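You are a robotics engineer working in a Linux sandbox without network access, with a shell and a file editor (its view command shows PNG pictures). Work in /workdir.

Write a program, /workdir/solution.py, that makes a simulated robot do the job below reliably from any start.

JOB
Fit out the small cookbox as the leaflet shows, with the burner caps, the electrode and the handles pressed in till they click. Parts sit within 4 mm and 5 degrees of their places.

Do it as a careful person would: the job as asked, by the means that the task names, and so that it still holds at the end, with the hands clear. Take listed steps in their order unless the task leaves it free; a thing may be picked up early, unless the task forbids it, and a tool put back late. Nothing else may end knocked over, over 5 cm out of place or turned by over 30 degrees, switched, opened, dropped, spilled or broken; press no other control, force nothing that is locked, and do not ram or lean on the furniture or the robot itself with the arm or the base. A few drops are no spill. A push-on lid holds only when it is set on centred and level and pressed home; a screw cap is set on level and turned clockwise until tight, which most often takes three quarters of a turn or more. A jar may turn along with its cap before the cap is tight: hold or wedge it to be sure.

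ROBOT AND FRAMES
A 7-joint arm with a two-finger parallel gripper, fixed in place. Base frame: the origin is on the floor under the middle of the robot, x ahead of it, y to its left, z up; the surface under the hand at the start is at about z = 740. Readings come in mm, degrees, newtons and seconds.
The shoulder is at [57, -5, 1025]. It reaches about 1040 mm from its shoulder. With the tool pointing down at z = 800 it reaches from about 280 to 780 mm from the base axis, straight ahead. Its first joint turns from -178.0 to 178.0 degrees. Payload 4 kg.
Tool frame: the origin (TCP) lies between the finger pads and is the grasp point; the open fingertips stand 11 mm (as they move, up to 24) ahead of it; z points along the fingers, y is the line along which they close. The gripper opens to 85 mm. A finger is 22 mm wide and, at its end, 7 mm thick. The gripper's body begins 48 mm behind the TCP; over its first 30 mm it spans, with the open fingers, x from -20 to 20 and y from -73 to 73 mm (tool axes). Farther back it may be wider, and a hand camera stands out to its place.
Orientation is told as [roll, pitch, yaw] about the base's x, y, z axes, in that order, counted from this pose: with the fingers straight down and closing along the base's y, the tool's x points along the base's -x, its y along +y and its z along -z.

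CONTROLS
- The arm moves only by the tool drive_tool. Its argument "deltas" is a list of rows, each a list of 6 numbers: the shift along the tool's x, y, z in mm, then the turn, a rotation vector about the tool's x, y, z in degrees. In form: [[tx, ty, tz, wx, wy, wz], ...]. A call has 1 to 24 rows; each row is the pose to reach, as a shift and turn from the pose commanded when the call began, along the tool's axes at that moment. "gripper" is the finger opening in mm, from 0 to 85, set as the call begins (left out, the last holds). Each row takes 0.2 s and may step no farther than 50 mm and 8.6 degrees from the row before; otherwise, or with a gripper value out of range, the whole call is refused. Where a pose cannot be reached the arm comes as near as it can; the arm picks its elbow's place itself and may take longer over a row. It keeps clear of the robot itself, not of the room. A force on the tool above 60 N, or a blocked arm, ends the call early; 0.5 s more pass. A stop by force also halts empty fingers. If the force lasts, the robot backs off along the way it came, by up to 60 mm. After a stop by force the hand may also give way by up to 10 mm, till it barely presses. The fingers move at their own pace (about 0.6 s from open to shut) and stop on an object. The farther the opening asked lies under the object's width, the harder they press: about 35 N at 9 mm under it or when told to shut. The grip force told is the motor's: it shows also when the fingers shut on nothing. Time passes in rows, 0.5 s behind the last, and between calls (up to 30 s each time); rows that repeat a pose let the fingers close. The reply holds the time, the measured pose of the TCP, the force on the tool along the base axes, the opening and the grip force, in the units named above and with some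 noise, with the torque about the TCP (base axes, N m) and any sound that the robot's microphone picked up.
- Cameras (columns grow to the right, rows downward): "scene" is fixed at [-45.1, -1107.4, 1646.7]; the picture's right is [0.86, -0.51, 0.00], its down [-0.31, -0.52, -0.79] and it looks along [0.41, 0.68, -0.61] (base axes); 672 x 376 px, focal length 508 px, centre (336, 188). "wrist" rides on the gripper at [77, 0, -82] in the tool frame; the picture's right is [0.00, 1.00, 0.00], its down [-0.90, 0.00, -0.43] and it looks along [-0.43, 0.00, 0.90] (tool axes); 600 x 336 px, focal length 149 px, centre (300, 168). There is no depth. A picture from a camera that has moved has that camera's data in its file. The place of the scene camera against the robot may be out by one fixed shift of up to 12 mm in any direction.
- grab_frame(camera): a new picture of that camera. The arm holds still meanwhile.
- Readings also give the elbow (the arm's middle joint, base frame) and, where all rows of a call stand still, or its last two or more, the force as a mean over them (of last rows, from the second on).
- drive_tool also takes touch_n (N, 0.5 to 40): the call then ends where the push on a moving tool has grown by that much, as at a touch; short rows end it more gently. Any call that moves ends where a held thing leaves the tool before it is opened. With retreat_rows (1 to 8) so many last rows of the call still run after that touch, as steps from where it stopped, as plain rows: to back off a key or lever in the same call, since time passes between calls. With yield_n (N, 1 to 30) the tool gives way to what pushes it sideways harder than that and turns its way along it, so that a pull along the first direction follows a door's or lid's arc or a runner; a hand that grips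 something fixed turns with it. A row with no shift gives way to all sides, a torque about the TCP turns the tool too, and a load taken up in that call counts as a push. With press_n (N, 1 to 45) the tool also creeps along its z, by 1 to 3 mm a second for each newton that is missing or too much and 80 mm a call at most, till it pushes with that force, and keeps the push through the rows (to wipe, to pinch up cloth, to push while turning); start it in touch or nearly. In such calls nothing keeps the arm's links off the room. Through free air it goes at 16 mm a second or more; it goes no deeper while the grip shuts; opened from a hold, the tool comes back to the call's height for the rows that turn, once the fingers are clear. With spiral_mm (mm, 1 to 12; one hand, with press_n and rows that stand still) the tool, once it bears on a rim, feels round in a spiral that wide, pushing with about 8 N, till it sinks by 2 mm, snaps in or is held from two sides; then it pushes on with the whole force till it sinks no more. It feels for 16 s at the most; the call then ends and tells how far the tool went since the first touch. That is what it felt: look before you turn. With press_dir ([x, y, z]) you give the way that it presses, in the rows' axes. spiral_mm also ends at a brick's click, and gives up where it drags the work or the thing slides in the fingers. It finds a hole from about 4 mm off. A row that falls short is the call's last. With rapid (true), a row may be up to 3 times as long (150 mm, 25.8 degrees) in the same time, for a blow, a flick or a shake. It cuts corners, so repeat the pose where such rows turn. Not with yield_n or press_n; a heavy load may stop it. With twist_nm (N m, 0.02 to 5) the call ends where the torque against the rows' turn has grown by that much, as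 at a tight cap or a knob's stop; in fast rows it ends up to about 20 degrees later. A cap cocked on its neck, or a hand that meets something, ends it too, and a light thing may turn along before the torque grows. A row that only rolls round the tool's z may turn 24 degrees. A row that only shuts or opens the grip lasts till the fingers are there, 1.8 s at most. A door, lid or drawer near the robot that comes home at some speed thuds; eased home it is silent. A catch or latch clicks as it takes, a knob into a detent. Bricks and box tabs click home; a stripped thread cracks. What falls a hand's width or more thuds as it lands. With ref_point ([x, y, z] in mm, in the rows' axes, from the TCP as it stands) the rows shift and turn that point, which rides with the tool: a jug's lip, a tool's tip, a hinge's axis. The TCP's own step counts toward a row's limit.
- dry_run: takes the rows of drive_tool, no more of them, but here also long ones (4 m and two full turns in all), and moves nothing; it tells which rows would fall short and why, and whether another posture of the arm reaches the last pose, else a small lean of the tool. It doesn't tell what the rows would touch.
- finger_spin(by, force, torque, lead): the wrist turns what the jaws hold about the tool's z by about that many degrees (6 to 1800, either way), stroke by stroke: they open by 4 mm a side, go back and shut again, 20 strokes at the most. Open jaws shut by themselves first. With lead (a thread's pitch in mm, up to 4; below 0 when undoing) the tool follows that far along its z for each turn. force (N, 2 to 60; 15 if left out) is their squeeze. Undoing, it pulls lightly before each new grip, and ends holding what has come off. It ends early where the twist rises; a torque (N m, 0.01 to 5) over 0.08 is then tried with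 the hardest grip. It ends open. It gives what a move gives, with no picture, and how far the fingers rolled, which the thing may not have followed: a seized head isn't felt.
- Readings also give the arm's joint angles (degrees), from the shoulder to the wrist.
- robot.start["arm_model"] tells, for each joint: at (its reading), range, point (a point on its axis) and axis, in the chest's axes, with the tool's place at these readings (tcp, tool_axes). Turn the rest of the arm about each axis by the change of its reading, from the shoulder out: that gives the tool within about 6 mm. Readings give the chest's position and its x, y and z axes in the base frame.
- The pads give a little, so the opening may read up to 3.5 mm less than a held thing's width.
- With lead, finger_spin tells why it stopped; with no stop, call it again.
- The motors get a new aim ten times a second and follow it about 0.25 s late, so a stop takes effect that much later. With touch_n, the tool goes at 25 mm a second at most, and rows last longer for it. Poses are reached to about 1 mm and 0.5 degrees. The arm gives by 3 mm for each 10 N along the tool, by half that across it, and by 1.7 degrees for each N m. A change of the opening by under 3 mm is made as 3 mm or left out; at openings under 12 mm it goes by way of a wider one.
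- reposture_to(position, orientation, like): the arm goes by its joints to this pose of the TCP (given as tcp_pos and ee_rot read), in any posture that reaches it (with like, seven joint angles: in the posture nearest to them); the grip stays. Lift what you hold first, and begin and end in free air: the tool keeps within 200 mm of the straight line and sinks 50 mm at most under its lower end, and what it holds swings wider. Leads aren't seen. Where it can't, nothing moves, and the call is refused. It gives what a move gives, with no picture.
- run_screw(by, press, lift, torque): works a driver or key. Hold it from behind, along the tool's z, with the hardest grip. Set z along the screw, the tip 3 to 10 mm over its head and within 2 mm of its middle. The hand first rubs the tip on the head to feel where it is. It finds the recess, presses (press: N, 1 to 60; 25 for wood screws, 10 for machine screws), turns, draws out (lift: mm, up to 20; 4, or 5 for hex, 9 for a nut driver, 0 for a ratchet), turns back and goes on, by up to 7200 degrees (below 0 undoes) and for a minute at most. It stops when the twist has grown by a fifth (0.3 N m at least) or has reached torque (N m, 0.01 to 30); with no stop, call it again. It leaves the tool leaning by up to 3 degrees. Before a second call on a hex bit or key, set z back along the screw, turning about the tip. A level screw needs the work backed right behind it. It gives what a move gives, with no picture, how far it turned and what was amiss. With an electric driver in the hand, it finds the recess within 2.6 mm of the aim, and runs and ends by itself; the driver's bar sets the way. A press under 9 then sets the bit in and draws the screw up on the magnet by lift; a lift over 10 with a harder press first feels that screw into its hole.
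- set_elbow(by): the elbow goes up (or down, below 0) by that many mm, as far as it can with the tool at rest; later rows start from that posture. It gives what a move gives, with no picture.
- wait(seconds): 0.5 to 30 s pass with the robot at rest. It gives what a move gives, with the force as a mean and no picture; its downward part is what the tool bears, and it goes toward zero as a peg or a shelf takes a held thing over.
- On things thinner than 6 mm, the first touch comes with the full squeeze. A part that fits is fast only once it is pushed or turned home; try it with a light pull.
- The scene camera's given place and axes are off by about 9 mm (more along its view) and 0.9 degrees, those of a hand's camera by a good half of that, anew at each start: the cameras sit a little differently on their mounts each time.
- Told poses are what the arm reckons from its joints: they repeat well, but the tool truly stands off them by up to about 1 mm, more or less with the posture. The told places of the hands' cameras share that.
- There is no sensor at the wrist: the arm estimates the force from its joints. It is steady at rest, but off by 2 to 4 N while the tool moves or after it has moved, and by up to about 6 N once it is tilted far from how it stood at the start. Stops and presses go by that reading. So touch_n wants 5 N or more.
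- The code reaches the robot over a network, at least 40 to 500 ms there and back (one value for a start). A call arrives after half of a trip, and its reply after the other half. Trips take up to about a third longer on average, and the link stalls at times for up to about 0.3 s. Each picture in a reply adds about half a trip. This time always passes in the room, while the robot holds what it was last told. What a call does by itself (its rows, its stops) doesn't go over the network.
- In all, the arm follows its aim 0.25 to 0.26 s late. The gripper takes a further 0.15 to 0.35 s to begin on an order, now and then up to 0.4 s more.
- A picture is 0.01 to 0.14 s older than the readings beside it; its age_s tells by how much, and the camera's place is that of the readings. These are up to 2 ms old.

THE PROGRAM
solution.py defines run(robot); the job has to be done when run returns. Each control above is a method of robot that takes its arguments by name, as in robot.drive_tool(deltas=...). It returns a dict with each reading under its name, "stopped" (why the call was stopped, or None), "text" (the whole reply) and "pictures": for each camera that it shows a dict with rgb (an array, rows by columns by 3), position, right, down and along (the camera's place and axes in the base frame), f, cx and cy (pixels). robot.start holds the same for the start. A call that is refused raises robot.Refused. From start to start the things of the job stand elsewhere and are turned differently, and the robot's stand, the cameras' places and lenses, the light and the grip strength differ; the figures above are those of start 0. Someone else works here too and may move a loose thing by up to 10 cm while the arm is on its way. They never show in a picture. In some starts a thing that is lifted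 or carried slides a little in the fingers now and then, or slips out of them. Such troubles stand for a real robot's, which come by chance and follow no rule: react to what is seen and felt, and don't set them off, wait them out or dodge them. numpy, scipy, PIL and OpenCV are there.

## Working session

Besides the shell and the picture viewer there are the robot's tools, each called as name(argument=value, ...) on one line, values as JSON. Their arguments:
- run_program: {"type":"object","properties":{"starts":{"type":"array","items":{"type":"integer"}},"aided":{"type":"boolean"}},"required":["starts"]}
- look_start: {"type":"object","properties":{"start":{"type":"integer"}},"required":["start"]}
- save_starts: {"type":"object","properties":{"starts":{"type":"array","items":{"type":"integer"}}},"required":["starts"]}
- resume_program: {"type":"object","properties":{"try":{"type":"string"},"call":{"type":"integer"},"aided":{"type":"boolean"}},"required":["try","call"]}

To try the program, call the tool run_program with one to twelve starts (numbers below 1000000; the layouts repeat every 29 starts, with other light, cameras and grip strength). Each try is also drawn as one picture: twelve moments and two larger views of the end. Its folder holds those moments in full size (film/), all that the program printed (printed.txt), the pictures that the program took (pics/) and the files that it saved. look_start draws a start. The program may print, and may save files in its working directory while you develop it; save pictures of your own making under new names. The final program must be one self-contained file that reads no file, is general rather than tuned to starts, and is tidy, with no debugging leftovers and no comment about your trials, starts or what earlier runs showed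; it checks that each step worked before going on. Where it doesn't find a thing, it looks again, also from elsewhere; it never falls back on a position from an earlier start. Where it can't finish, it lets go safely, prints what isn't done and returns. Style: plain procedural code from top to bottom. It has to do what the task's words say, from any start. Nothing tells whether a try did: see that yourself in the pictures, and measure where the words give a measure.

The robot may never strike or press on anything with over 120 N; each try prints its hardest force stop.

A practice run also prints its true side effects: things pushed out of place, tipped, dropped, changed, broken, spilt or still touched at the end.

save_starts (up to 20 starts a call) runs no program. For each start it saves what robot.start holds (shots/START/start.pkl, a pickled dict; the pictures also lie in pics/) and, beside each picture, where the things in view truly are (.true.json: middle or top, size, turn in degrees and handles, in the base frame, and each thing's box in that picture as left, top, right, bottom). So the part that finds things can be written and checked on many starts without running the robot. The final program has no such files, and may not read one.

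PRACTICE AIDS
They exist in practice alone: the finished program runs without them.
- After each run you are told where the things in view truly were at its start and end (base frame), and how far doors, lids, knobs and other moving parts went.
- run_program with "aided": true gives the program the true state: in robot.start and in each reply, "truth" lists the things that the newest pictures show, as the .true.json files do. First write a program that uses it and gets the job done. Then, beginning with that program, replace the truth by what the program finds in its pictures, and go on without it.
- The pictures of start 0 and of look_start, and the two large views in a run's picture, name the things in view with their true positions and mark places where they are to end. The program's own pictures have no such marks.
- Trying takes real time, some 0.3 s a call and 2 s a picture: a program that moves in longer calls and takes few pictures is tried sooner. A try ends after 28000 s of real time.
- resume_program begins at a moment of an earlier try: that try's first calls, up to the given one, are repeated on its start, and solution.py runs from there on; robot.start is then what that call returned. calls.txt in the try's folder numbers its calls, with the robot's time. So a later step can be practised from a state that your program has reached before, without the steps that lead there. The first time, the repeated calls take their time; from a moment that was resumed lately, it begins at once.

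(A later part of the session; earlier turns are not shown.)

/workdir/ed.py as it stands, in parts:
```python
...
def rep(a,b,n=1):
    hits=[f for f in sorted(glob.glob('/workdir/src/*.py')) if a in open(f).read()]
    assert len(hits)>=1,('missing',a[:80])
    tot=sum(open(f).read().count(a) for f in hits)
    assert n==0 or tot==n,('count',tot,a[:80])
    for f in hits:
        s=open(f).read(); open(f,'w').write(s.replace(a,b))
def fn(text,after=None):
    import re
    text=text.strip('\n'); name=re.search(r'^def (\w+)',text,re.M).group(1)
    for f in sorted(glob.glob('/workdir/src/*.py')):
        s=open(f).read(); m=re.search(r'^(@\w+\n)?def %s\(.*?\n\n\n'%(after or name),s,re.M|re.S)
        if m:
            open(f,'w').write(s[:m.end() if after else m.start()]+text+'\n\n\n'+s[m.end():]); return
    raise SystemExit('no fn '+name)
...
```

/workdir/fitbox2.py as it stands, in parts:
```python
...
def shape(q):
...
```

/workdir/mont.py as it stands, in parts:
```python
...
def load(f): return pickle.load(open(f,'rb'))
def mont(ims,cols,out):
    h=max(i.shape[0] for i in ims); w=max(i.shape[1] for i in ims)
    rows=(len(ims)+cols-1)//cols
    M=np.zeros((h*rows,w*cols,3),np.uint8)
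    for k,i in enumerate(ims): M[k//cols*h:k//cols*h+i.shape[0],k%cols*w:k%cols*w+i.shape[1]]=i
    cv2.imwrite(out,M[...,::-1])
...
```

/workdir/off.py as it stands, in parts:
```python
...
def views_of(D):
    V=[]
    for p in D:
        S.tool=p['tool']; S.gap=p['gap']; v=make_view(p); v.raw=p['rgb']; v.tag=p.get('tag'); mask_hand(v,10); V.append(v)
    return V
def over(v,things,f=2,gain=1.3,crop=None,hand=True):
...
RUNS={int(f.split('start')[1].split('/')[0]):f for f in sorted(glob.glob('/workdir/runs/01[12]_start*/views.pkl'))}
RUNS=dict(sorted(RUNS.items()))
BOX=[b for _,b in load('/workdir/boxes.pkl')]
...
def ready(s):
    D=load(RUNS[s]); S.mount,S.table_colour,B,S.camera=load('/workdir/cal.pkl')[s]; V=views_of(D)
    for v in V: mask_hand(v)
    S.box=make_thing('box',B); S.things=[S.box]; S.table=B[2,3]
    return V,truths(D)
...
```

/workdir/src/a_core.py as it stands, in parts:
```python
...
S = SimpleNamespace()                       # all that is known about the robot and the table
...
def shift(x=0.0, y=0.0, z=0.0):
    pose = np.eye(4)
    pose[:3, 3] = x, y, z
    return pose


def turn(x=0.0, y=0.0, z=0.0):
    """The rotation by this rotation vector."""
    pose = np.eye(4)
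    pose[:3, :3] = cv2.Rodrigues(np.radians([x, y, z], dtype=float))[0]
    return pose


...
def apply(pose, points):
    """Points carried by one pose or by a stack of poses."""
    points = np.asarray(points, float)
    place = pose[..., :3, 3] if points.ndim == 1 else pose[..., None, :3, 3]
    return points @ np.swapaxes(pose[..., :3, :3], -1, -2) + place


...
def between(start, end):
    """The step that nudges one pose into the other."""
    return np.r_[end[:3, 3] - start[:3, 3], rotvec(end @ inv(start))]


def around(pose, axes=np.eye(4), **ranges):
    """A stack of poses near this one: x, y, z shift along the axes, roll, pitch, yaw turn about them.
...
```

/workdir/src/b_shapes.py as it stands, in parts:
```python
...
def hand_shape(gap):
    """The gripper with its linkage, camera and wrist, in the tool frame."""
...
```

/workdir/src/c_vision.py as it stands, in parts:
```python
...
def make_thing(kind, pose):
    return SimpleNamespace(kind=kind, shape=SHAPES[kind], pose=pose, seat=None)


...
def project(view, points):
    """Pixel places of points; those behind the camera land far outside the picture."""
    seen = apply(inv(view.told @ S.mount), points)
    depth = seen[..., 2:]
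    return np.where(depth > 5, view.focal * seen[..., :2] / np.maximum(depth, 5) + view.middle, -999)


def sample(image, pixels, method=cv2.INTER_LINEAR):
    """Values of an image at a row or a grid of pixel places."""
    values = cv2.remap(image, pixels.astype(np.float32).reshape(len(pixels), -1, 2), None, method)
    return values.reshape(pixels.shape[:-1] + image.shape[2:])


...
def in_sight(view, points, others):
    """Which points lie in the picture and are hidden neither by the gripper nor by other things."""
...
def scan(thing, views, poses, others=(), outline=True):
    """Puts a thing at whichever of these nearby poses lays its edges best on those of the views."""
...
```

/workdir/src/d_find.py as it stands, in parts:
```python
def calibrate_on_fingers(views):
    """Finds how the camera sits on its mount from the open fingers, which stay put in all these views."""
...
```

```bash
cd /workdir && cat src/c_vision.py src/d_find.py && cat ed.py off.py t1.py collect.py fitbox2.py dimfit.py
```

```text
# ---------------------------------------------------------------- pictures

def make_thing(kind, pose):
    return SimpleNamespace(kind=kind, shape=SHAPES[kind], pose=pose, seat=None)


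def make_view(picture):
    told = shift(*picture["position"])
    told[:3, :3] = Rotation.from_matrix(np.c_[picture["right"], picture["down"], picture["along"]]).as_matrix()
    return SimpleNamespace(told=told, tool=S.tool, gap=S.gap, focal=picture["f"], clear=None,
                           middle=np.array([picture["cx"], picture["cy"]]) - 0.5,
                           rgb=cv2.GaussianBlur(picture["rgb"].astype(np.float32), (0, 0), 0.6))


def photo():
    view = make_view(S.robot.grab_frame(camera="wrist")["pictures"]["wrist"])
    mask_hand(view)
    return view


def project(view, points):
    """Pixel places of points; those behind the camera land far outside the picture."""
    seen = apply(inv(view.told @ S.mount), points)
    depth = seen[..., 2:]
    return np.where(depth > 5, view.focal * seen[..., :2] / np.maximum(depth, 5) + view.middle, -999)


def sample(image, pixels, method=cv2.INTER_LINEAR):
    """Values of an image at a row or a grid of pixel places."""
    values = cv2.remap(image, pixels.astype(np.float32).reshape(len(pixels), -1, 2), None, method)
    return values.reshape(pixels.shape[:-1] + image.shape[2:])


def mask_hand(view, margin=2):
    """Notes which pixels of a view the gripper leaves clear."""
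    view.clear = np.zeros(view.rgb.shape[:2], np.uint8)
    view.clear[3:-3, 3:-3] = 1
    for solid in hand_shape(round(view.gap)).solids[:-2]:
        pixels = project(view, apply(view.tool, np.maximum(solid, [-99, -99, -85])))
        outline = cv2.convexHull(pixels.round().astype(np.int32))
        cv2.fillConvexPoly(view.clear, outline, 0)
        cv2.polylines(view.clear, [outline], True, 0, 2 * margin)


def in_sight(view, points, others):
    """Which points lie in the picture and are hidden neither by the gripper nor by other things."""
    seen = sample(view.clear, project(view, points), cv2.INTER_NEAREST) > 0
    for other in others:
        local = apply(inv(other.pose), points[seen])
        ways = unit((inv(other.pose) @ view.told @ S.mount)[:3, 3] - local)
        near = np.flatnonzero(norm(np.cross(local, ways), axis=1) < other.shape.radius)
        free = np.ones(len(local), bool)
        for planes in other.shape.planes:
            enter, leave = crossing(planes, local[near], ways[near])
            hit = np.maximum(enter, 0.3) < leave
            free[near[hit]], near = False, near[~hit]
        seen[seen] = free
    return seen


# ---------------------------------------------------------------- fitting shapes to edges

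def shown_edges(thing, view, others, outline):
    """Indices of the edge samples that a view shows; with outline, only those against the background."""
    shape = thing.shape
    ways = unit((inv(thing.pose) @ view.told @ S.mount)[:3, 3] - shape.points)
    left, right = (ways * shape.left).sum(1) > 0, (ways * shape.right).sum(1) > 0
    index = np.flatnonzero((left != right) | (left & right & shape.sharp & (not outline)))
    for planes in shape.planes if outline else ():
        enter, leave = crossing(planes, shape.points[index], ways[index])
        index = index[enter > leave]
    return index[in_sight(view, apply(thing.pose, shape.points[index]), [thing, *others])]


def match_edges(thing, view, index, reach):
    """Looks across each edge sample for the picture's edge, up to reach pixels away.

    Gives the points, the pixels by which they move per mm, the offsets found and their weights.
    """
    points = apply(thing.pose, thing.shape.points[index])
    pixels = project(view, points)
    rates = project(view, points[:, None] + 0.01 * np.eye(3)) * 100 - 100 * pixels[:, None]
    along = np.einsum("ni,nij->nj", thing.shape.along[index] @ thing.pose[:3, :3].T, rates)
    length, along = norm(along, axis=1), unit(along)
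    across = along[:, ::-1] * [1, -1]
    steps = np.arange(-reach - 1, reach + 1.01, 0.5)
    lines = pixels[:, None] + steps[:, None] * across[:, None]
    strips = [sample(view.rgb, lines + side * along[:, None], cv2.INTER_CUBIC) / S.table_colour @ CONTRAST
              for side in (-0.7, 0.7)]
    profile = (strips[0] + strips[1]) / 2
    slope = norm(profile[:, 2:] - profile[:, :-2], axis=2)
    before, here, after = slope[:, :-2], slope[:, 1:-1], slope[:, 2:]
    askew = norm(strips[0] - strips[1], axis=2)[:, 2:-2]
    light = np.maximum(profile[:, 2:-2, 0], 0) + 0.15
    strength = (here > before) * (here >= after) * (here - 0.5 * askew) / light
    best = np.arange(len(index)), (strength * light ** 0.6 * np.exp(-1.1 * (steps[2:-2] / reach) ** 2)).argmax(1)
    fine = 0.25 * (before - after)[best] / np.minimum((before - 2 * here + after)[best], -1e-6)
    return SimpleNamespace(points=points, rates=np.einsum("nij,nj->ni", rates, across), length=np.minimum(length, 4) / 2,
                           offsets=steps[2:-2][best[1]] + np.clip(fine, -0.25, 0.25),
                           weights=np.clip((strength[best] - 0.025) / 0.12, 0, 1))


def fit(thing, views, spread, reaches=(3, 2, 1.5), others=(), axes=np.eye(4), trust=0):
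    """Moves a thing till its edges match the views, and returns the share of them that is borne out.

    spread tells how far it may be off, as shifts along and turns about the given axes.
    With trust, the camera mount is corrected too, and the views count that much toward it.
    """
    prior = np.diag(1 / np.square([*spread, *[1e-4] * 6]))
    if trust:
        prior[6:, 6:] = S.mount_certainty / trust
    moved = np.zeros(12)
    for reach in reaches:
        rows, matches = [], []
        for view in views:
            index = shown_edges(thing, view, others, reach > 3)
            if len(index):
                match, lens = match_edges(thing, view, index, reach), view.told @ S.mount
                swings = [np.radians(np.cross(match.points - pose[:3, 3], match.rates)) for pose in (thing.pose, lens)]
                rows.append(np.c_[match.rates @ axes[:3, :3], swings[0] @ axes[:3, :3],
                                  -match.rates @ lens[:3, :3], -swings[1] @ lens[:3, :3]])
                matches.append((match.offsets, match.weights, match.length))
        if not rows:
            return 0.0
        rows, (offsets, weights, length) = np.concatenate(rows), np.concatenate(matches, axis=1)
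        step = np.zeros(12)
        for scale in reach * np.array([1, 0.6, 0.4, 0.3, 0.25, 0.25, 0.25]):
            weighted = rows.T * weights * length / (1 + ((offsets - rows @ step) / scale) ** 2)
            step = np.linalg.solve(weighted @ rows + prior, weighted @ offsets - prior @ moved)
        moved += step
        thing.pose = nudged(thing.pose, (step[:6].reshape(2, 3) @ axes[:3, :3].T).ravel())
        S.mount = S.mount @ nudged(np.eye(4), step[6:] * bool(trust))
    if trust:
        S.mount_certainty = trust * inv(inv(weighted @ rows + prior)[6:, 6:])
    return np.average(weights * np.exp(-((offsets - rows @ step) / 0.9) ** 2), weights=length)


def scan(thing, views, poses, others=(), outline=True):
    """Puts a thing at whichever of these nearby poses lays its edges best on those of the views."""
    score = np.zeros(len(poses))
    for view in views:
        index = shown_edges(thing, view, others, outline)
        index = index[::len(index) // 150 + 1]
        if len(index):
            points, along = thing.shape.points[index], thing.shape.along[index]
            pixels = project(view, apply(poses, points))
            across = unit(project(view, apply(poses, points + along)) - pixels)[..., ::-1] * [1.5, -1.5]
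            left, right = (sample(view.rgb, pixels + side) / S.table_colour @ CONTRAST for side in (across, -across))
            contrast = norm(left - right, axis=2) / (left[..., 0] + right[..., 0] + 0.3)
            score += (np.tanh(4 * contrast) * sample(view.clear, pixels, cv2.INTER_NEAREST)).sum(1)
    thing.pose = poses[score.argmax()] if score.any() else thing.pose


def calibrate_on_fingers(views):
    """Finds how the camera sits on its mount from the open fingers, which stay put in all these views."""
    still = SimpleNamespace(**vars(views[0]))
    offsets = [between(inv(still.tool) @ still.told, inv(view.tool) @ view.told) for view in views]
    S.camera = nudged(inv(still.tool) @ still.told, np.mean(offsets, axis=0))
    still.told, still.clear = S.camera, np.ones_like(still.clear)
    still.rgb = np.percentile([view.rgb for view in views], 80, axis=0).astype(np.float32)
    pads = SimpleNamespace(shape=pads_shape(still.gap), pose=np.eye(4))
    links = SimpleNamespace(shape=make_shape(hand_shape(round(still.gap)).solids[3:9:5]), pose=np.eye(4))
    S.mount, S.mount_certainty = np.eye(4), np.diag(1 / np.square([5, 5, 6, 0.5, 0.5, 0.5]))
    scan(pads, [still], around(pads.pose, S.camera, x=(14, 2), y=(14, 2), z=(24, 3)), [links])
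    scan(pads, [still], around(pads.pose, S.camera, x=(3, 1), y=(3, 1), z=(4, 1)), [links])
    S.mount, pads.pose = inv(pads.pose @ S.camera) @ S.camera, np.eye(4)
    return fit(pads, [still], [1e-4] * 6, (3, 2, 1.5, 1.5), [links], trust=4)


import glob
def rep(a,b,n=1):
    hits=[f for f in sorted(glob.glob('/workdir/src/*.py')) if a in open(f).read()]
    assert len(hits)>=1,('missing',a[:80])
    tot=sum(open(f).read().count(a) for f in hits)
    assert n==0 or tot==n,('count',tot,a[:80])
    for f in hits:
        s=open(f).read(); open(f,'w').write(s.replace(a,b))
def fn(text,after=None):
    import re
    text=text.strip('\n'); name=re.search(r'^def (\w+)',text,re.M).group(1)
    for f in sorted(glob.glob('/workdir/src/*.py')):
        s=open(f).read(); m=re.search(r'^(@\w+\n)?def %s\(.*?\n\n\n'%(after or name),s,re.M|re.S)
        if m:
            open(f,'w').write(s[:m.end() if after else m.start()]+text+'\n\n\n'+s[m.end():]); return
    raise SystemExit('no fn '+name)
def rm(name):
    import re
    for f in sorted(glob.glob('/workdir/src/*.py')):
        s=open(f).read(); m=re.search(r'^(@\w+\n)?def %s\(.*?\n\n\n'%name,s,re.M|re.S)
        if m: open(f,'w').write(s[:m.start()]+s[m.end():]); return
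    raise SystemExit('no fn '+name)
import glob,pickle,time,sys
from mont import load,mont,up
for f_ in sorted(glob.glob('/workdir/src/*.py')): exec(compile(open(f_).read(),f_,'exec'))
np.set_printoptions(suppress=True,precision=2,linewidth=200)
S.shoulder=np.array([60,0,1025.]); S.mount=np.eye(4); S.table=740.
def views_of(D):
    V=[]
    for p in D:
        S.tool=p['tool']; S.gap=p['gap']; v=make_view(p); v.raw=p['rgb']; v.tag=p.get('tag'); mask_hand(v,10); V.append(v)
    return V
def over(v,things,f=2,gain=1.3,crop=None,hand=True):
    a=np.clip(up(v.raw,f)*gain,0,255).astype(np.uint8)
    for t in things:
        i=shown_edges(t,v,[o for o in things if o is not t],False)
        if len(i):
            for x,y in ((project(v,apply(t.pose,t.shape.points[i]))+.5)*f).astype(int): a[y,x]=(0,255,0)
    if hand: a[cv2.morphologyEx(cv2.resize(v.clear,None,fx=f,fy=f),cv2.MORPH_GRADIENT,np.ones((2,2)))>0]=(255,0,255)
    if crop is not None:
        c=((project(v,crop[0])+.5)*f).astype(int); w,h=crop[1:]; x=int(np.clip(c[0]-w//2,0,a.shape[1]-w)); y=int(np.clip(c[1]-h//2,0,a.shape[0]-h)); a=a[y:y+h,x:x+w]
    return a
RUNS={int(f.split('start')[1].split('/')[0]):f for f in sorted(glob.glob('/workdir/runs/01[12]_start*/views.pkl'))}
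RUNS=dict(sorted(RUNS.items()))
BOX=[b for _,b in load('/workdir/boxes.pkl')]
KN={'short burner':'burner','burner cap':'cap','crossover tube':'tube','spark electrode':'electrode','short heat tent':'tent','small grate':'grate','carry handle':'handle','small cookbox':'box'}
def truths(D):
    T={}
    for p in D:
        for t in p['truth']:
            if t['name'] in KN and not any(k[0]==t['name'] and norm(np.subtract(k[1],t['centre']))<4 for k in T): T[t['name'],tuple(t['centre'])]=dict(t,kind=KN[t['name']])
    return list(T.values())
def ready(s):
    D=load(RUNS[s]); S.mount,S.table_colour,B,S.camera=load('/workdir/cal.pkl')[s]; V=views_of(D)
    for v in V: mask_hand(v)
    S.box=make_thing('box',B); S.things=[S.box]; S.table=B[2,3]
    return V,truths(D)
def as_old(v,frame):
    L=inv(frame)@v.told@S.mount
    return dict(rgb=v.raw,position=L[:3,3],right=L[:3,0],down=L[:3,1],along=L[:3,2],f=v.focal,cx=300,cy=168)
from off import *
C={}
for s,f in RUNS.items():
    D=load(f); S.mount=np.eye(4); V=views_of(D); B=BOX[s]
    pts=apply(B,[(x,y,0) for x in range(-200,100,10) for y in range(-450,450,10) if abs(y)>200])
    box=make_thing('box',B@shift(8,-7,0)@turn(z=3)); t=time.time()
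    S.table_colour=np.percentile(np.concatenate([sample(v.rgb,project(v,pts))[in_sight(v,pts,[box])] for v in V[:9]]),65,axis=0)
    a=calibrate_on_fingers(V[:9]); m0=between(np.eye(4),S.mount)
    for v in V: mask_hand(v)
    scan(box,V[3:9],around(box.pose,x=(18,3),y=(18,3),yaw=(6,1.5))); b=fit(box,V[3:9],(20,20,3,.001,.001,5),(4,)); z0=box.pose[2,3]-740
    c=fit(box,V[3:9],(20,20,3,.001,.001,5),(3,2,2,1.5,1.5),trust=.3)
    print(s,np.array([a,b,c]),'%.1f'%z0,between(B,box.pose)[[0,1,2,5]],m0,between(np.eye(4),S.mount),'%.1f'%(time.time()-t))
    C[s]=(S.mount,S.table_colour,box.pose,S.camera)
pickle.dump(C,open('cal.pkl','wb')); print(S.camera)
import pickle
def go(goal, **o):
    path=swing(S.aim,goal); full=[]; a=S.aim
    for p in path: full+=line(a,p); a=p
    ok=drive(full,**o)
    if not ok: print(S.reply['text'])
def vp(target,dist,spin=0,out=0,side=0):
    az,r=bearing(target)
    return shift(*target)@turn(z=az)@turn(side,-out,0)@turn(z=180+spin)@DOWN@shift(-77,0,81-dist)
BOXES=pickle.load(open('/workdir/boxes.pkl','rb'))
def run(robot):
    S.robot=robot; S.heard=''; read(robot.start); S.shoulder=np.array([60,0,1025.])
    D=[]
    def keep(r,tag):
        p=dict(r['pictures']['wrist']); p.update(tool=S.tool,gap=S.gap,tag=tag,truth=r.get('truth')); D.append(p)
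    def snap(tag): keep(robot.grab_frame(camera='wrist'),tag)
    keep(robot.start,'start')
    B=min(BOXES,key=lambda b:norm(b[0]-S.tool[:3,3]))[1]
    az,r=bearing(S.tool[:3,3])
    for da,sp in((0,80),(0,0)):
        go(vp(apply(shift(60,0,0)@turn(z=az+da),[520,0,740]),400,sp,12)); snap('high')
    c=apply(B,[0,0,50])
    for d,sp,out,side in((270,0,0,0),(220,70,0,15),(210,150,0,0),(220,0,25,0),(210,-150,0,0),(220,-70,0,-15)):
        go(vp(c,d,sp,out,side)@shift(35,0,0)); snap('cal')
    for x,y in((-190,0),(-180,-230),(-170,-440),(90,-440),(60,-250),(60,250),(110,440),(-170,480),(-200,340),(-180,180)):
        t=apply(B,[x,y,0]); az,r=bearing(t)
        go(vp(t,245,0,np.clip((r-660)/8,0,28)+np.clip((r-310)/4,-20,0))@shift(20,0,0),gripper=0); snap('sur')
    pickle.dump(D,open('views.pkl','wb'))
from dimfit import *
P=[load('runs/007_start2/b%d.pkl'%k) for k in range(23)]
UP=(0,0,1)
def rect(x0,x1,y0,y1,z): return np.array([[x0,y0,z],[x1,y0,z],[x1,y1,z],[x0,y1,z]],float)
def shape(q):
    class Q: pass
    o=Q(); o.__dict__=q; S=[];M=[]
    S.append(blk(-o.X,o.X,-o.Y,o.Y,o.b0,o.fl))
    for s in(1,-1):
        S.append(blk(s*o.Xi,s*o.X,-o.Y,o.Y,o.b0,o.H)); S.append(blk(-o.X,o.X,s*o.Yi,s*o.Y,o.b0,o.H)); S.append(cyl(s*o.Xr,o.H,o.rr,-o.Y,o.Y)[:,[0,2,1]]); S.append(cyl(s*o.Yr,o.H,o.rr,-o.X,o.X)[:,[2,0,1]])
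        S.append(blk(-o.bx,o.bx,s*o.Y,s*o.by,o.bz0,o.bz)); M.append((rect(-o.sx,o.sx,s*o.sy0,s*o.sy1,o.bz),UP))
        S.append(blk(s*o.lx,s*o.Xi,-o.Yi,o.Yi,o.lz-4,o.lz))
        S.append(blk(-o.Xi,o.Xi,s*o.gy,s*o.Yi,o.gz0,o.gz))
        S.append(blk(s*o.gx,s*o.Xi,-o.Yi,o.Yi,o.gz0,o.gz))
        S.append(blk(o.p0,o.p1,s*o.py-o.pw,s*o.py+o.pw,o.fl,o.pz)); S.append(cyl(o.px,s*o.ppy,o.pr,o.pz,o.ph))
        for t in(1,-1):
            S.append(blk(o.cx-o.cw,o.cx+o.cw,s*o.cy+t*o.c0,s*o.cy+t*o.c1,o.fl,o.cz))
            S.append(blk(o.fx+t*o.f0,o.fx+t*o.f1,s*o.fy-o.fw,s*o.fy+o.fw,o.fl,o.fz))
            for y in(o.r1,o.r2,o.r3): S.append(blk(s*o.rx,s*o.Xi,t*y-o.rw,t*y+o.rw,o.lz,o.rz))
        S.append(blk(o.cx-o.cw,o.cx+o.cw,s*o.cy-o.c0,s*o.cy+o.c0,o.fl,o.cb)); S.append(blk(o.fx-o.f0,o.fx+o.f0,s*o.fy-o.fw,s*o.fy+o.fw,o.fl,o.fb))
    S.append(cyl(o.ex,o.ey,o.er,o.fl,o.ez)); M.append((ring(o.ex,o.ey,o.eh,o.ez),UP))
    return S,M
par=dict(X=109,Y=141,Xi=105,Yi=137,H=92,fl=4,bx=40,by=166,bz=72,bz0=62,sx=27,sy0=150,sy1=157,lx=90,lz=52,gy=129,gx=100,gz=82,gz0=78,p0=58,p1=82,py=72,pw=12,pz=31,px=70,ppy=72,pr=3,ph=48,cx=-72,cw=3.5,cy=72,c0=13,c1=18,cz=38,fx=18.5,f0=7.5,f1=11.5,fy=35,fw=2.5,fz=37,r1=25.5,r2=47,r3=98,rx=95,rw=1.5,rz=60,cb=20,fb=26,ex=-42,ey=0,er=10,ez=24,eh=4)

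q,pose,m=load('box.pkl'); par.update(q); m[6:]=0
par.update(X=108.5,Y=139.5,Xi=104.5,Yi=135.5,Xr=106.5,Yr=137.5,rr=2.5,H=89.5,b0=10,f0=7.5,f1=12,fz=42,rw=1.5,rx=90,rz=63,gx=97,gz=80,gz0=76,fl=16,pr=2.5)
q,pose,m,O=fit(P,m,shape,par,pose,[5,5,1e-5,1e-5,1e-5,1],[5,5,5,1,1,1,1e-5,1e-5],rs=(3,2,2,1.5,1.5,1.5),fixed=('rw','X','Y','rr'))
pickle.dump((q,pose,m),open('box2.pkl','wb'))
mont([draw(*O[k],crop=False)[:600,150:1650] for k in (1,7,12)],1,'v/a.png')
from mont import *
from scipy.spatial import ConvexHull
from scipy.optimize import least_squares
from scipy.spatial.transform import Rotation as Rot
def cam(p,m):
    A=np.array([p['right'],p['down'],p['along']]).T
    u,_,vt=np.linalg.svd(A); A=u@vt
    return p['position']+A@m[:3], A@Rot.from_rotvec(np.radians(m[3:6])).as_matrix()
def proj(p,m,X):
    c,A=cam(p,m); q=(np.asarray(X,float)-c)@A
    n=q[...,:2]/np.maximum(q[...,2:],1)
    if len(m)>6: n=n*(1+m[6]/100+m[7]/100*np.minimum((n**2).sum(-1,keepdims=True),9))
    return n*p['f']+[p['cx']-.5,p['cy']-.5]
def blk(x0,x1,y0,y1,z0,z1): return np.array([[x,y,z] for x in(x0,x1) for y in(y0,y1) for z in(z0,z1)],float)
def ring(x,y,r,z,n=20):
    a=np.arange(n)*2*np.pi/n; return np.c_[x+r*np.cos(a),y+r*np.sin(a),np.full(n,z)]
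def cyl(x,y,r,z0,z1,r1=None): return np.r_[ring(x,y,r,z0),ring(x,y,r if r1 is None else r1,z1)]
def build(sol,marks,step=2.5):
    rows=[];planes=[];o=0
    for si,V in enumerate(sol):
        h=ConvexHull(V); eq=h.equations
        planes.append(np.unique(eq.round(5),axis=0))
        for i,tri in enumerate(h.simplices):
            for k,j in enumerate(h.neighbors[i]):
                c=eq[i,:3]@eq[j,:3]
                if j>i and c<.9999:
                    a,b=np.delete(tri,k); n=max(1,int(np.linalg.norm(V[a]-V[b])/step))
                    for t in (np.arange(n)+.5)/n: rows.append([o+a,o+b,t,c<.8,si,*eq[i,:3],*eq[j,:3]])
        o+=len(V)
    for mi,(V,nn) in enumerate(marks):
        for a in range(len(V)):
            b=(a+1)%len(V); n=max(1,int(np.linalg.norm(V[a]-V[b])/step))
            for t in (np.arange(n)+.5)/n: rows.append([o+a,o+b,t,1,len(sol)+mi,*nn,*nn])
        o+=len(V)
    return np.array(rows),planes
def pts(rows,sol,marks):
    V=np.concatenate(sol+[m[0] for m in marks]); a=V[rows[:,0].astype(int)]; b=V[rows[:,1].astype(int)]
    return a+(b-a)*rows[:,2:3],(b-a)/np.linalg.norm(b-a,axis=1,keepdims=True)
def visible(rows,planes,X,c):
    d=c-X; f1=(d*rows[:,5:8]).sum(1)>0; f2=(d*rows[:,8:11]).sum(1)>0
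    ok=(f1!=f2)|(f1&f2&(rows[:,3]>0)); d=d/np.linalg.norm(d,axis=1,keepdims=True)
    for P in planes:
        i=np.nonzero(ok)[0]
        s=X[i]@P[:,:3].T+P[:,3]+.05; r=d[i]@P[:,:3].T; r=np.where(abs(r)<1e-9,1e-9,r); t=-s/r
        lo=np.where(r<0,t,.3).max(1); hi=np.where(r>0,t,1e9).min(1)
        ok[i[lo<hi]]=False
    return ok
def free(u): return (u[:,0]>4)&(u[:,0]<595)&(u[:,1]>4)&((u[:,1]<188)|((u[:,1]<235)&((abs(u[:,0]-298)>120)|(abs(u[:,0]-298)<42))))
def search(img,u,n,r):
    s=np.arange(-r-1,r+1.01,.5); t=np.c_[-n[:,1],n[:,0]]
    pr=0
    for k in(-.7,.7):
        G=(u[:,None]+k*t[:,None]+s[None,:,None]*n[:,None]).astype(np.float32)
        pr=pr+cv2.remap(img,G[...,0],G[...,1],cv2.INTER_CUBIC)/2
    g=np.linalg.norm(pr[:,2:]-pr[:,:-2],axis=2); s=s[1:-1]
    pk=(g[:,1:-1]>g[:,:-2])&(g[:,1:-1]>=g[:,2:])
    sc=pk*g[:,1:-1]*np.exp(-.5*(s[1:-1]/r*1.5)**2); j=sc.argmax(1)+1; i=np.arange(len(u))
    a,b,c=g[i,j-1],g[i,j],g[i,j+1]
    return s[j]+.25*(a-c)/np.minimum(a-2*b+c,-1e-6)*(sc.max(1)>0), b*(sc.max(1)>0)
def fit(P,m,shape,par,pose,freepose,freem,rs=(4,3,2,1.5,1.5),fixed=()):
    names=[k for k in par if k not in fixed]; v0=np.r_[[par[k] for k in names],pose,m].astype(float); N=len(names)
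    sig=np.r_[np.full(N,3.),freepose,freem]; v=v0.copy()
    def un(v): return {**par,**dict(zip(names,v[:N]))},v[N:N+3],Rot.from_euler('xyz',v[N+3:N+6],degrees=True).as_matrix(),v[N+6:]
    for p in P: p['img']=cv2.GaussianBlur(p['rgb'].astype(np.float32),(0,0),.5)
    for r in rs:
        q,t,R,m=un(v); sm=shape(q); rows,pl=build(*sm); X,T=pts(rows,*sm); ob=[]
        for p in P:
            c,A=cam(p,m); W=X@R.T+t; u=proj(p,m,W); ok=visible(rows,pl,X,(c-t)@R)&free(u)&((W-c)@A[:,2]>20)
            i=np.nonzero(ok)[0]
            if not len(i): continue
            d=proj(p,m,W[i]+.1*T[i]@R.T)-u[i]; n=np.c_[d[:,1],-d[:,0]]/np.linalg.norm(d,axis=1,keepdims=True)
            s,g=search(p['img'],u[i],n,r); ob.append((p,i,n,u[i]+s[:,None]*n,np.clip((g-5)/25,0,1)))
        def f(v):
            q,t,R,m=un(v); W=pts(rows,*shape(q))[0]@R.T+t
            return np.concatenate([((proj(p,m,W[i])-u)*n).sum(1) for p,i,n,u,w in ob])
        w0=np.concatenate([o[4] for o in ob])
        e=f(v); J=np.array([(f(v+.01*d)-e)/.01 if s_>1e-4 else 0*e for d,s_ in zip(np.eye(len(v)),sig)]).T; dv=0*v
        for it in range(8):
            w=w0/(1+((e+J@dv)/(r*.25))**2); H=J.T@(J*w[:,None])+np.diag(1/sig**2)
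            dv=-np.linalg.solve(H,J.T@(w*e)+(v-v0)/sig**2)
        v=v+dv
    q,t,R,m=un(v); sd=np.sqrt(np.diag(np.linalg.inv(H)))
    print(' '.join('%s=%.1f(%.1f)'%(k,q[k],s) for k,s in zip(names,sd))); print('pose',v[N:N+6].round(2),'m',m.round(2),'med',np.median(abs(f(v))[w0>.5]).round(3))
    W=pts(rows,*shape(q))[0]@R.T+t
    return q,v[N:N+6],m,[(p,proj(p,m,W[i])) for p,i,n,u,w in ob]
def draw(p,u,f=3,crop=True,gain=1.3):
    a=np.clip(up(p['rgb'],f)*gain,0,255).astype(np.uint8)
    for x,y in ((u+.5)*f).astype(int): a[y,x]=(0,255,0)
    if crop:
        x0,y0=np.maximum((u.min(0)-8)*f,0).astype(int); x1,y1=((u.max(0)+8)*f).astype(int); a=a[y0:y1,x0:x1]
    return a
```

```bash
cd /workdir && cat mont.py t2.py t3.py t4.py t5.py | head -120; python -c "
from off import *
V,T=ready(4)
mont([over(V[k],[S.box],2,crop=(S.box.pose[:3,3]+[0,0,50],640,480)) for k in (3,4,6,7)]+[over(v,[S.box],2,crop=(S.box.pose[:3,3]+[0,0,50],640,480)) for v in ready(5)[0][3:5]],3,'v/a.png')
"
```

```text
import sys,pickle,cv2,numpy as np
def load(f): return pickle.load(open(f,'rb'))
def mont(ims,cols,out):
    h=max(i.shape[0] for i in ims); w=max(i.shape[1] for i in ims)
    rows=(len(ims)+cols-1)//cols
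    M=np.zeros((h*rows,w*cols,3),np.uint8)
    for k,i in enumerate(ims): M[k//cols*h:k//cols*h+i.shape[0],k%cols*w:k%cols*w+i.shape[1]]=i
    cv2.imwrite(out,M[...,::-1])
def up(a,f): return cv2.resize(a,None,fx=f,fy=f,interpolation=cv2.INTER_CUBIC)
from off import *
ims=[]
for s,k in((0,3),(7,5)):
    V,T=ready(s); S.box.pose=BOX[s]; v=V[k]; f=4
    a=np.clip(up(v.raw,f)*1.4,0,255).astype(np.uint8)
    i=shown_edges(S.box,v,[],True); m=match_edges(S.box,v,i,5); print(np.histogram(m.offsets,np.arange(-5.5,6))[0])
    u=project(v,m.points); w=project(v,m.points+m.rates/norm(m.rates,axis=1,keepdims=True)**2*m.offsets[:,None])
    for p,q in zip(((u+.5)*f).astype(int),((w+.5)*f).astype(int)): cv2.line(a,p,q,(255,0,0)); cv2.circle(a,p,1,(0,255,0),-1)
    ims.append(a[:800,650:1750])
mont(ims,2,'v/a.png')
from off import *
# rough box poses per layout from the start pictures, for data collection only
import json
out=[]; ims=[]
S.table_colour=np.array([150,130,105.])
for s in range(29):
    d=load(f'shots/{s}/start.pkl'); S.heard=''; read(d); v=make_view(d['pictures']['wrist']); v.raw=d['pictures']['wrist']['rgb']; mask_hand(v,10)
    w=make_view(d['pictures']['scene']); w.clear=np.ones(w.rgb.shape[:2],np.uint8)
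    T=[t for c in('scene','wrist') for t in json.load(open(f'shots/{s}/pics/000_{c}.true.json'))['things']]
    b=[t for t in T if t['name']=='small cookbox']
    if b: B=shift(*b[0]['centre'][:2],740)@turn(z=b[0]['yaw']+90)
    else:
        x,y,a={3:(669,-59,0),5:(719,-59,0),6:(619,-59,0),8:(619,-109,0),12:(619,-109,0),17:(396,-479,-45),21:(669,-9,0),25:(619,91,0),26:(669,-59,0)}[s]; B=shift(x,y,740)@turn(z=a)
        ims.append(over(v,[make_thing('box',B)],1,hand=False))
    out.append((S.tool[:3,3],B))
pickle.dump(out,open('boxes.pkl','wb')); mont(ims,3,'v/a.png')
import off
from off import RUNS,truths,between,BOX
import dimfit
from dimfit import *
np.set_printoptions(suppress=True,precision=2,linewidth=200)
C=load('cal.pkl')
def grate(q): return [blk(s*102.5,s*98,-66.5,66.5,-5,5) for s in(1,-1)]+[blk(-98,98,k*25.6-q['b'],k*25.6+q['b'],-5,5) for k in np.arange(-2.5,3)],[]
for s in (0,1,2,5,7,8,9,25):
    D=load(RUNS[s]); g=min([t for t in truths(D) if t['kind']=='grate'],key=lambda t:np.hypot(*t['centre'][:2]))
    m=np.r_[between(np.eye(4),C[s][0]),0,0]; print(s,g['centre'],m)
    fit(D,m,grate,dict(b=2.5),[*g['centre'],0,0,g['yaw']+90],[3,3,1e-5,1e-5,1e-5,1],[3,3,3,1,1,1,3,3],rs=(4,4,3,3,2,2,1.5,1.5))
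from off import *
# mean ortho pictures in the box frame at several heights, over all starts
ims=[]; acc={}
for s in RUNS:
    if s in(4,5): continue
    V,T=ready(s)
    for name,z,(x0,x1,y0,y1),k,vs in (('a',0,(-300,-110,-190,420),3,V[9:]),('b',18,(-300,-110,-190,420),3,V[9:])):
        X,Y=np.meshgrid(np.arange(x1,x0,-1/k),np.arange(y1,y0,-1/k),indexing='ij'); W=apply(S.box.pose,np.stack([X,Y,X*0+z+(5 if z==0 else 0)],-1))
        for v in vs:
            u=project(v,W); d=unit((v.told@S.mount)[:3,3]-W); w=sample(v.clear,u,cv2.INTER_NEAREST)*d[...,2]**8
            a=acc.setdefault(name,[0,0]); a[0]=a[0]+sample(v.raw.astype(np.float32),u)*w[...,None]; a[1]=a[1]+w[...,None]
for n,(a,w) in acc.items():
    im=np.clip(a/(w+1e-9)*1.3,0,255).astype(np.uint8)
    for y in range(-180,420,20): cv2.line(im,((420-y)*3,0),((420-y)*3,12),(255,0,0)); cv2.putText(im,str(y),((420-y)*3-14,26),0,.4,(255,0,0))
    for x in range(-280,-120,20): cv2.line(im,(0,(-110-x)*3),(12,(-110-x)*3),(255,0,0)); cv2.putText(im,str(x),(14,(-110-x)*3+4),0,.4,(255,0,0))
    ims.append(im)
mont(ims,1,'v/a.png')
```

View /workdir/v/a.png

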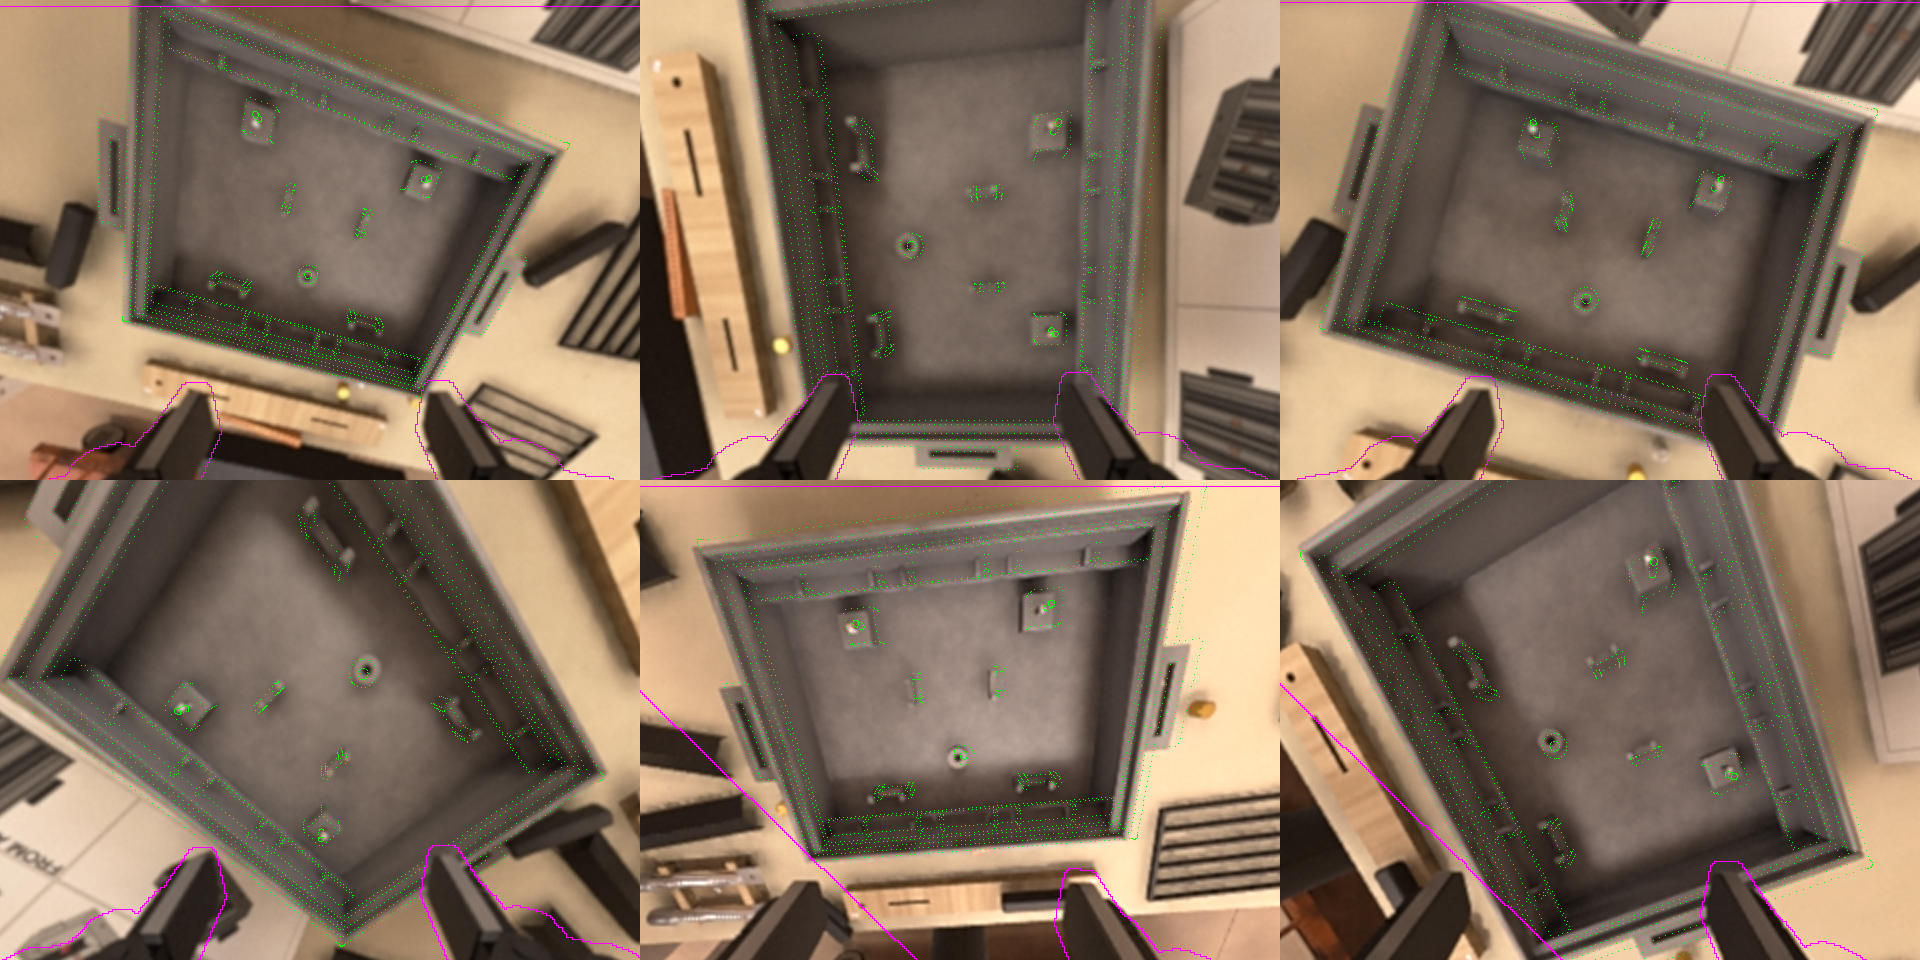

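View /workdir/start0/pics/000_scene.png

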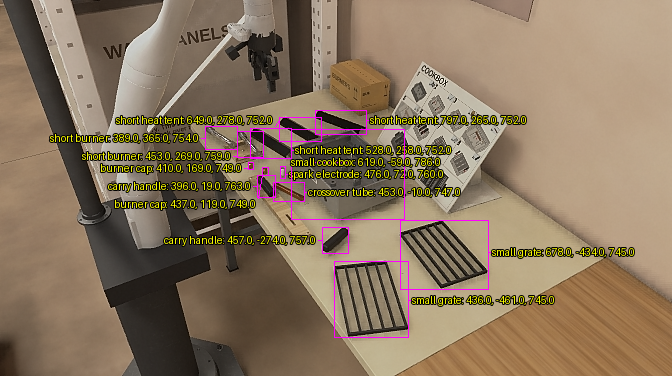

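```bash
cd /workdir && python - <<'E'
from ed import *
fn('''
def mask_hand(view, margin=2):
    """Notes which pixels of a view the gripper leaves clear."""
    view.clear = np.zeros(view.rgb.shape[:2], np.uint8)
    view.clear[3:-3, 3:-3] = 1
    for solid in hand_shape(round(view.gap)).solids[:-2]:
        pixels = project(view, apply(view.tool, np.maximum(solid, [-99, -99, -72])))
        outline = cv2.convexHull(pixels[pixels[:, 1] > 0].round().astype(np.int32))
        cv2.fillConvexPoly(view.clear, outline, 0)
        cv2.polylines(view.clear, [outline], True, 0, 2 * margin)
''')
rep('index = index[::len(index) // 150 + 1]','index = index[::len(index) // (150 if outline else 400) + 1]')
E
cat > t1.py <<'E'
from off import *
C={}
rng=np.random.default_rng(int(sys.argv[1]) if len(sys.argv)>1 else 0)
for s,f in RUNS.items():
    D=load(f); S.mount=np.eye(4); V=views_of(D); B=BOX[s]
    pts=apply(B,[(x,y,0) for x in range(-200,100,10) for y in range(-450,450,10) if abs(y)>200])
    box=make_thing('box',B@shift(*rng.uniform(-12,12,2),0)@turn(z=rng.uniform(-4,4))); t=time.time()
    S.table_colour=np.percentile(np.concatenate([sample(v.rgb,project(v,pts))[in_sight(v,pts,[box])] for v in V[:9]]),65,axis=0)
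    a=calibrate_on_fingers(V[:9]); m0=between(np.eye(4),S.mount)
    for v in V: mask_hand(v)
    scan(box,V[3:9],around(box.pose,x=(18,3),y=(18,3),yaw=(6,1.5))); e0=between(B,box.pose)[[0,1,5]]
    scan(box,V[3:9],around(box.pose,x=(7.5,1.5),y=(7.5,1.5),yaw=(2.8,.7)),outline=False); e1=between(B,box.pose)[[0,1,5]]
    c=fit(box,V[3:9],(20,20,3,.001,.001,5),(3,2,2,1.5,1.5),trust=.3)
    print(s,np.array([a,c]),e0,e1,between(B,box.pose)[[0,1,2,5]],m0,between(np.eye(4),S.mount),'%.1f'%(time.time()-t))
    C[s]=(S.mount,S.table_colour,box.pose,S.camera)
pickle.dump(C,open('cal.pkl','wb')); print(S.camera)
E
python t1.py
```

```text
0 [0.73 0.41] [3.29 0.47 0.83] [0.29 0.47 0.13] [ 0.12 -0.39 -0.17  0.19] [-2.06 -1.14 -4.02 -0.24 -0.23  0.31] [-2.37 -0.64 -4.22  0.06 -0.09  0.28] 1.9
1 [0.68 0.36] [-1.52  6.11  0.3 ] [1.48 0.11 0.3 ] [ 0.83  0.22 -0.49  0.13] [ 1.92 -0.8  -7.88 -0.19 -0.17  0.  ] [ 1.72 -1.41 -7.65 -0.52 -0.09 -0.03] 1.9
2 [0.72 0.4 ] [2.56 2.51 0.35] [1.06 1.01 0.35] [ 0.95  0.86 -0.3   0.07] [-0.48 -2.94 -6.46 -0.55  0.1  -0.06] [-0.57 -3.   -6.42 -0.58  0.12 -0.11] 1.9
3 [0.74 0.44] [1.44 4.58 0.52] [-0.06  0.08 -0.18] [-0.09 -0.41 -0.11  0.03] [ 0.76 -1.27  5.92  0.3  -0.14 -0.2 ] [ 0.69 -1.02  5.82  0.47 -0.12 -0.23] 1.9
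4 [0.6  0.27] [2.58 0.81 0.34] [-0.42 -0.69 -0.36] [ 0.11  0.2   0.2  -0.06] [ 1.55  0.31 -1.78 -0.2   0.31  0.27] [ 1.49  0.9  -2.05  0.16  0.34  0.28] 1.9
5 [0.63 0.34] [4.22 5.72 0.33] [-0.28 -0.28  0.33] [ 0.23  0.23 -0.49  0.08] [ 4.71 -0.44 11.96 -0.21  0.19 -0.48] [ 4.64 -0.02 11.75  0.09  0.23 -0.49] 1.8
6 [0.73 0.44] [ 1.19  1.14 -0.77] [ 1.19 -0.36 -0.07] [ 0.89 -0.15  0.43 -0.22] [-0.12 -6.71  2.16  0.4  -0.23  0.56] [ 0.33 -6.25  1.96  0.7  -0.42  0.66] 1.9
7 [0.72 0.36] [-0.02 -1.91 -0.32] [-1.52 -1.91  0.38] [-0.37 -1.14 -0.52  0.1 ] [-0.19  3.25 -7.85 -0.02 -0.04 -0.11] [-0.32  3.18 -7.84 -0.06  0.02 -0.13] 1.8
8 [0.73 0.42] [ 2.77  0.21 -0.52] [-0.23  0.21  0.18] [ 0.06  0.16 -0.22 -0.05] [ 2.89 -1.11 15.01 -0.05 -0.03  0.19] [ 3.22 -1.01 14.98  0.02 -0.19  0.26] 1.8
9 [0.76 0.45] [-0.46  1.45 -0.3 ] [-0.46 -0.05 -0.3 ] [ 0.26  0.19 -0.2   0.01] [ 1.18  1.41 -2.7  -0.3   0.08 -0.09] [ 1.17  1.44 -2.71 -0.28  0.07 -0.11] 1.8
10 [0.74 0.46] [1.52 0.33 0.08] [0.02 0.33 0.08] [ 0.26  0.25 -0.21  0.04] [ 0.17  3.02 -3.5   0.34  0.    0.06] [ 0.32  3.24 -3.57  0.46 -0.07  0.07] 1.7
11 [0.69 0.41] [-0.68  0.61 -0.02] [-0.68  0.61 -0.02] [ 0.05  0.6  -0.28  0.05] [ 1.48  5.62  8.5  -0.37  0.45  0.19] [ 1.63  5.68  8.48 -0.33  0.37  0.2 ] 1.6
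13 [0.68 0.4 ] [ 0.37 -2.15  0.47] [ 0.37 -0.65 -0.23] [ 0.32 -0.6   0.18  0.05] [ 4.92  4.73  4.81 -0.09  0.34 -0.21] [ 4.84  4.9   4.74  0.02  0.38 -0.22] 1.6
14 [0.69 0.35] [-0.41  1.72  0.07] [-0.41  0.22  0.07] [ 0.02  0.3  -0.01  0.02] [ 3.09  1.37 -4.42 -0.21  0.09 -0.31] [ 2.76  1.38 -4.44 -0.2   0.24 -0.36] 1.6
15 [0.75 0.45] [ 1.35 -1.15  0.63] [ 1.35 -1.15 -0.07] [ 1.57 -0.86  0.9   0.07] [-2.9   1.55 -5.56  0.3   0.1  -0.4 ] [-2.71  1.5  -5.52  0.27  0.07 -0.28] 1.6
17 [0.7 0.4] [ 1.99 -2.25 -0.51] [-1.01 -0.75  0.19] [-0.08 -0.7  -0.38  0.09] [-0.76 -1.78 -2.74 -0.   -0.13 -0.37] [-0.68 -1.14 -2.98  0.39 -0.19 -0.39] 1.6
19 [0.73 0.43] [-0.7   1.59 -0.7 ] [-0.7   0.09 -0.  ] [-1.    0.84 -0.21  0.06] [-6.01 -0.6  -4.66 -0.35  0.13 -0.11] [-5.97 -0.44 -4.7  -0.26  0.11 -0.11] 1.6
20 [0.68 0.4 ] [-0.26  0.04 -0.53] [-0.26  0.04  0.17] [-0.04 -0.26 -0.3  -0.05] [-2.39  2.4   8.29 -0.46 -0.07 -0.23] [-2.31  2.58  8.2  -0.33 -0.11 -0.21] 1.6
22 [0.74 0.44] [-0.93  0.61 -0.4 ] [-0.93 -0.89 -0.4 ] [ 0.14 -0.52 -0.28 -0.03] [-5.2  -0.5   2.72  0.36  0.19  0.15] [-5.24 -0.29  2.63  0.49  0.21  0.14] 1.7
23 [0.7  0.39] [ 4.11  2.54 -0.58] [-0.39  1.04  0.12] [-0.28  1.06  0.01 -0.11] [-0.47 -7.46 -3.3  -0.3   0.27 -0.39] [-0.44 -7.05 -3.49 -0.04  0.22 -0.43] 1.7
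24 [0.73 0.41] [ 0.5  -0.74 -0.27] [0.5  0.76 0.43] [ 0.26  0.42 -0.12  0.03] [-0.24  1.68 -2.77  0.08 -0.2   0.12] [-0.05  2.13 -2.93  0.35 -0.27  0.17] 1.6
25 [0.72 0.42] [-1.07 -1.83 -0.12] [-1.07 -0.33 -0.12] [-0.23 -0.28  0.   -0.02] [ 3.22  9.55 -7.2   0.02  0.23  0.17] [ 2.93  9.66 -7.26  0.08  0.37  0.17] 1.6
26 [0.71 0.4 ] [-1.21  1.61  0.42] [ 0.29  1.61 -0.28] [0.52 1.02 0.16 0.06] [-3.63 -0.37  0.21 -0.25 -0.06 -0.24] [-3.67 -0.06  0.1  -0.06 -0.05 -0.26] 1.6
27 [0.71 0.41] [-0.47  0.1   0.42] [-0.47  0.1  -0.28] [-0.05  0.57 -0.23 -0.08] [ 1.97  0.76 -1.79 -0.41 -0.07  0.14] [ 2.22  1.2  -1.95 -0.14 -0.19  0.16] 1.6
[[ -0.    -0.9   -0.43  76.77]
 [  1.    -0.    -0.    -0.11]
 [ -0.    -0.43   0.9  -81.2 ]
 [  0.     0.     0.     1.  ]]
```

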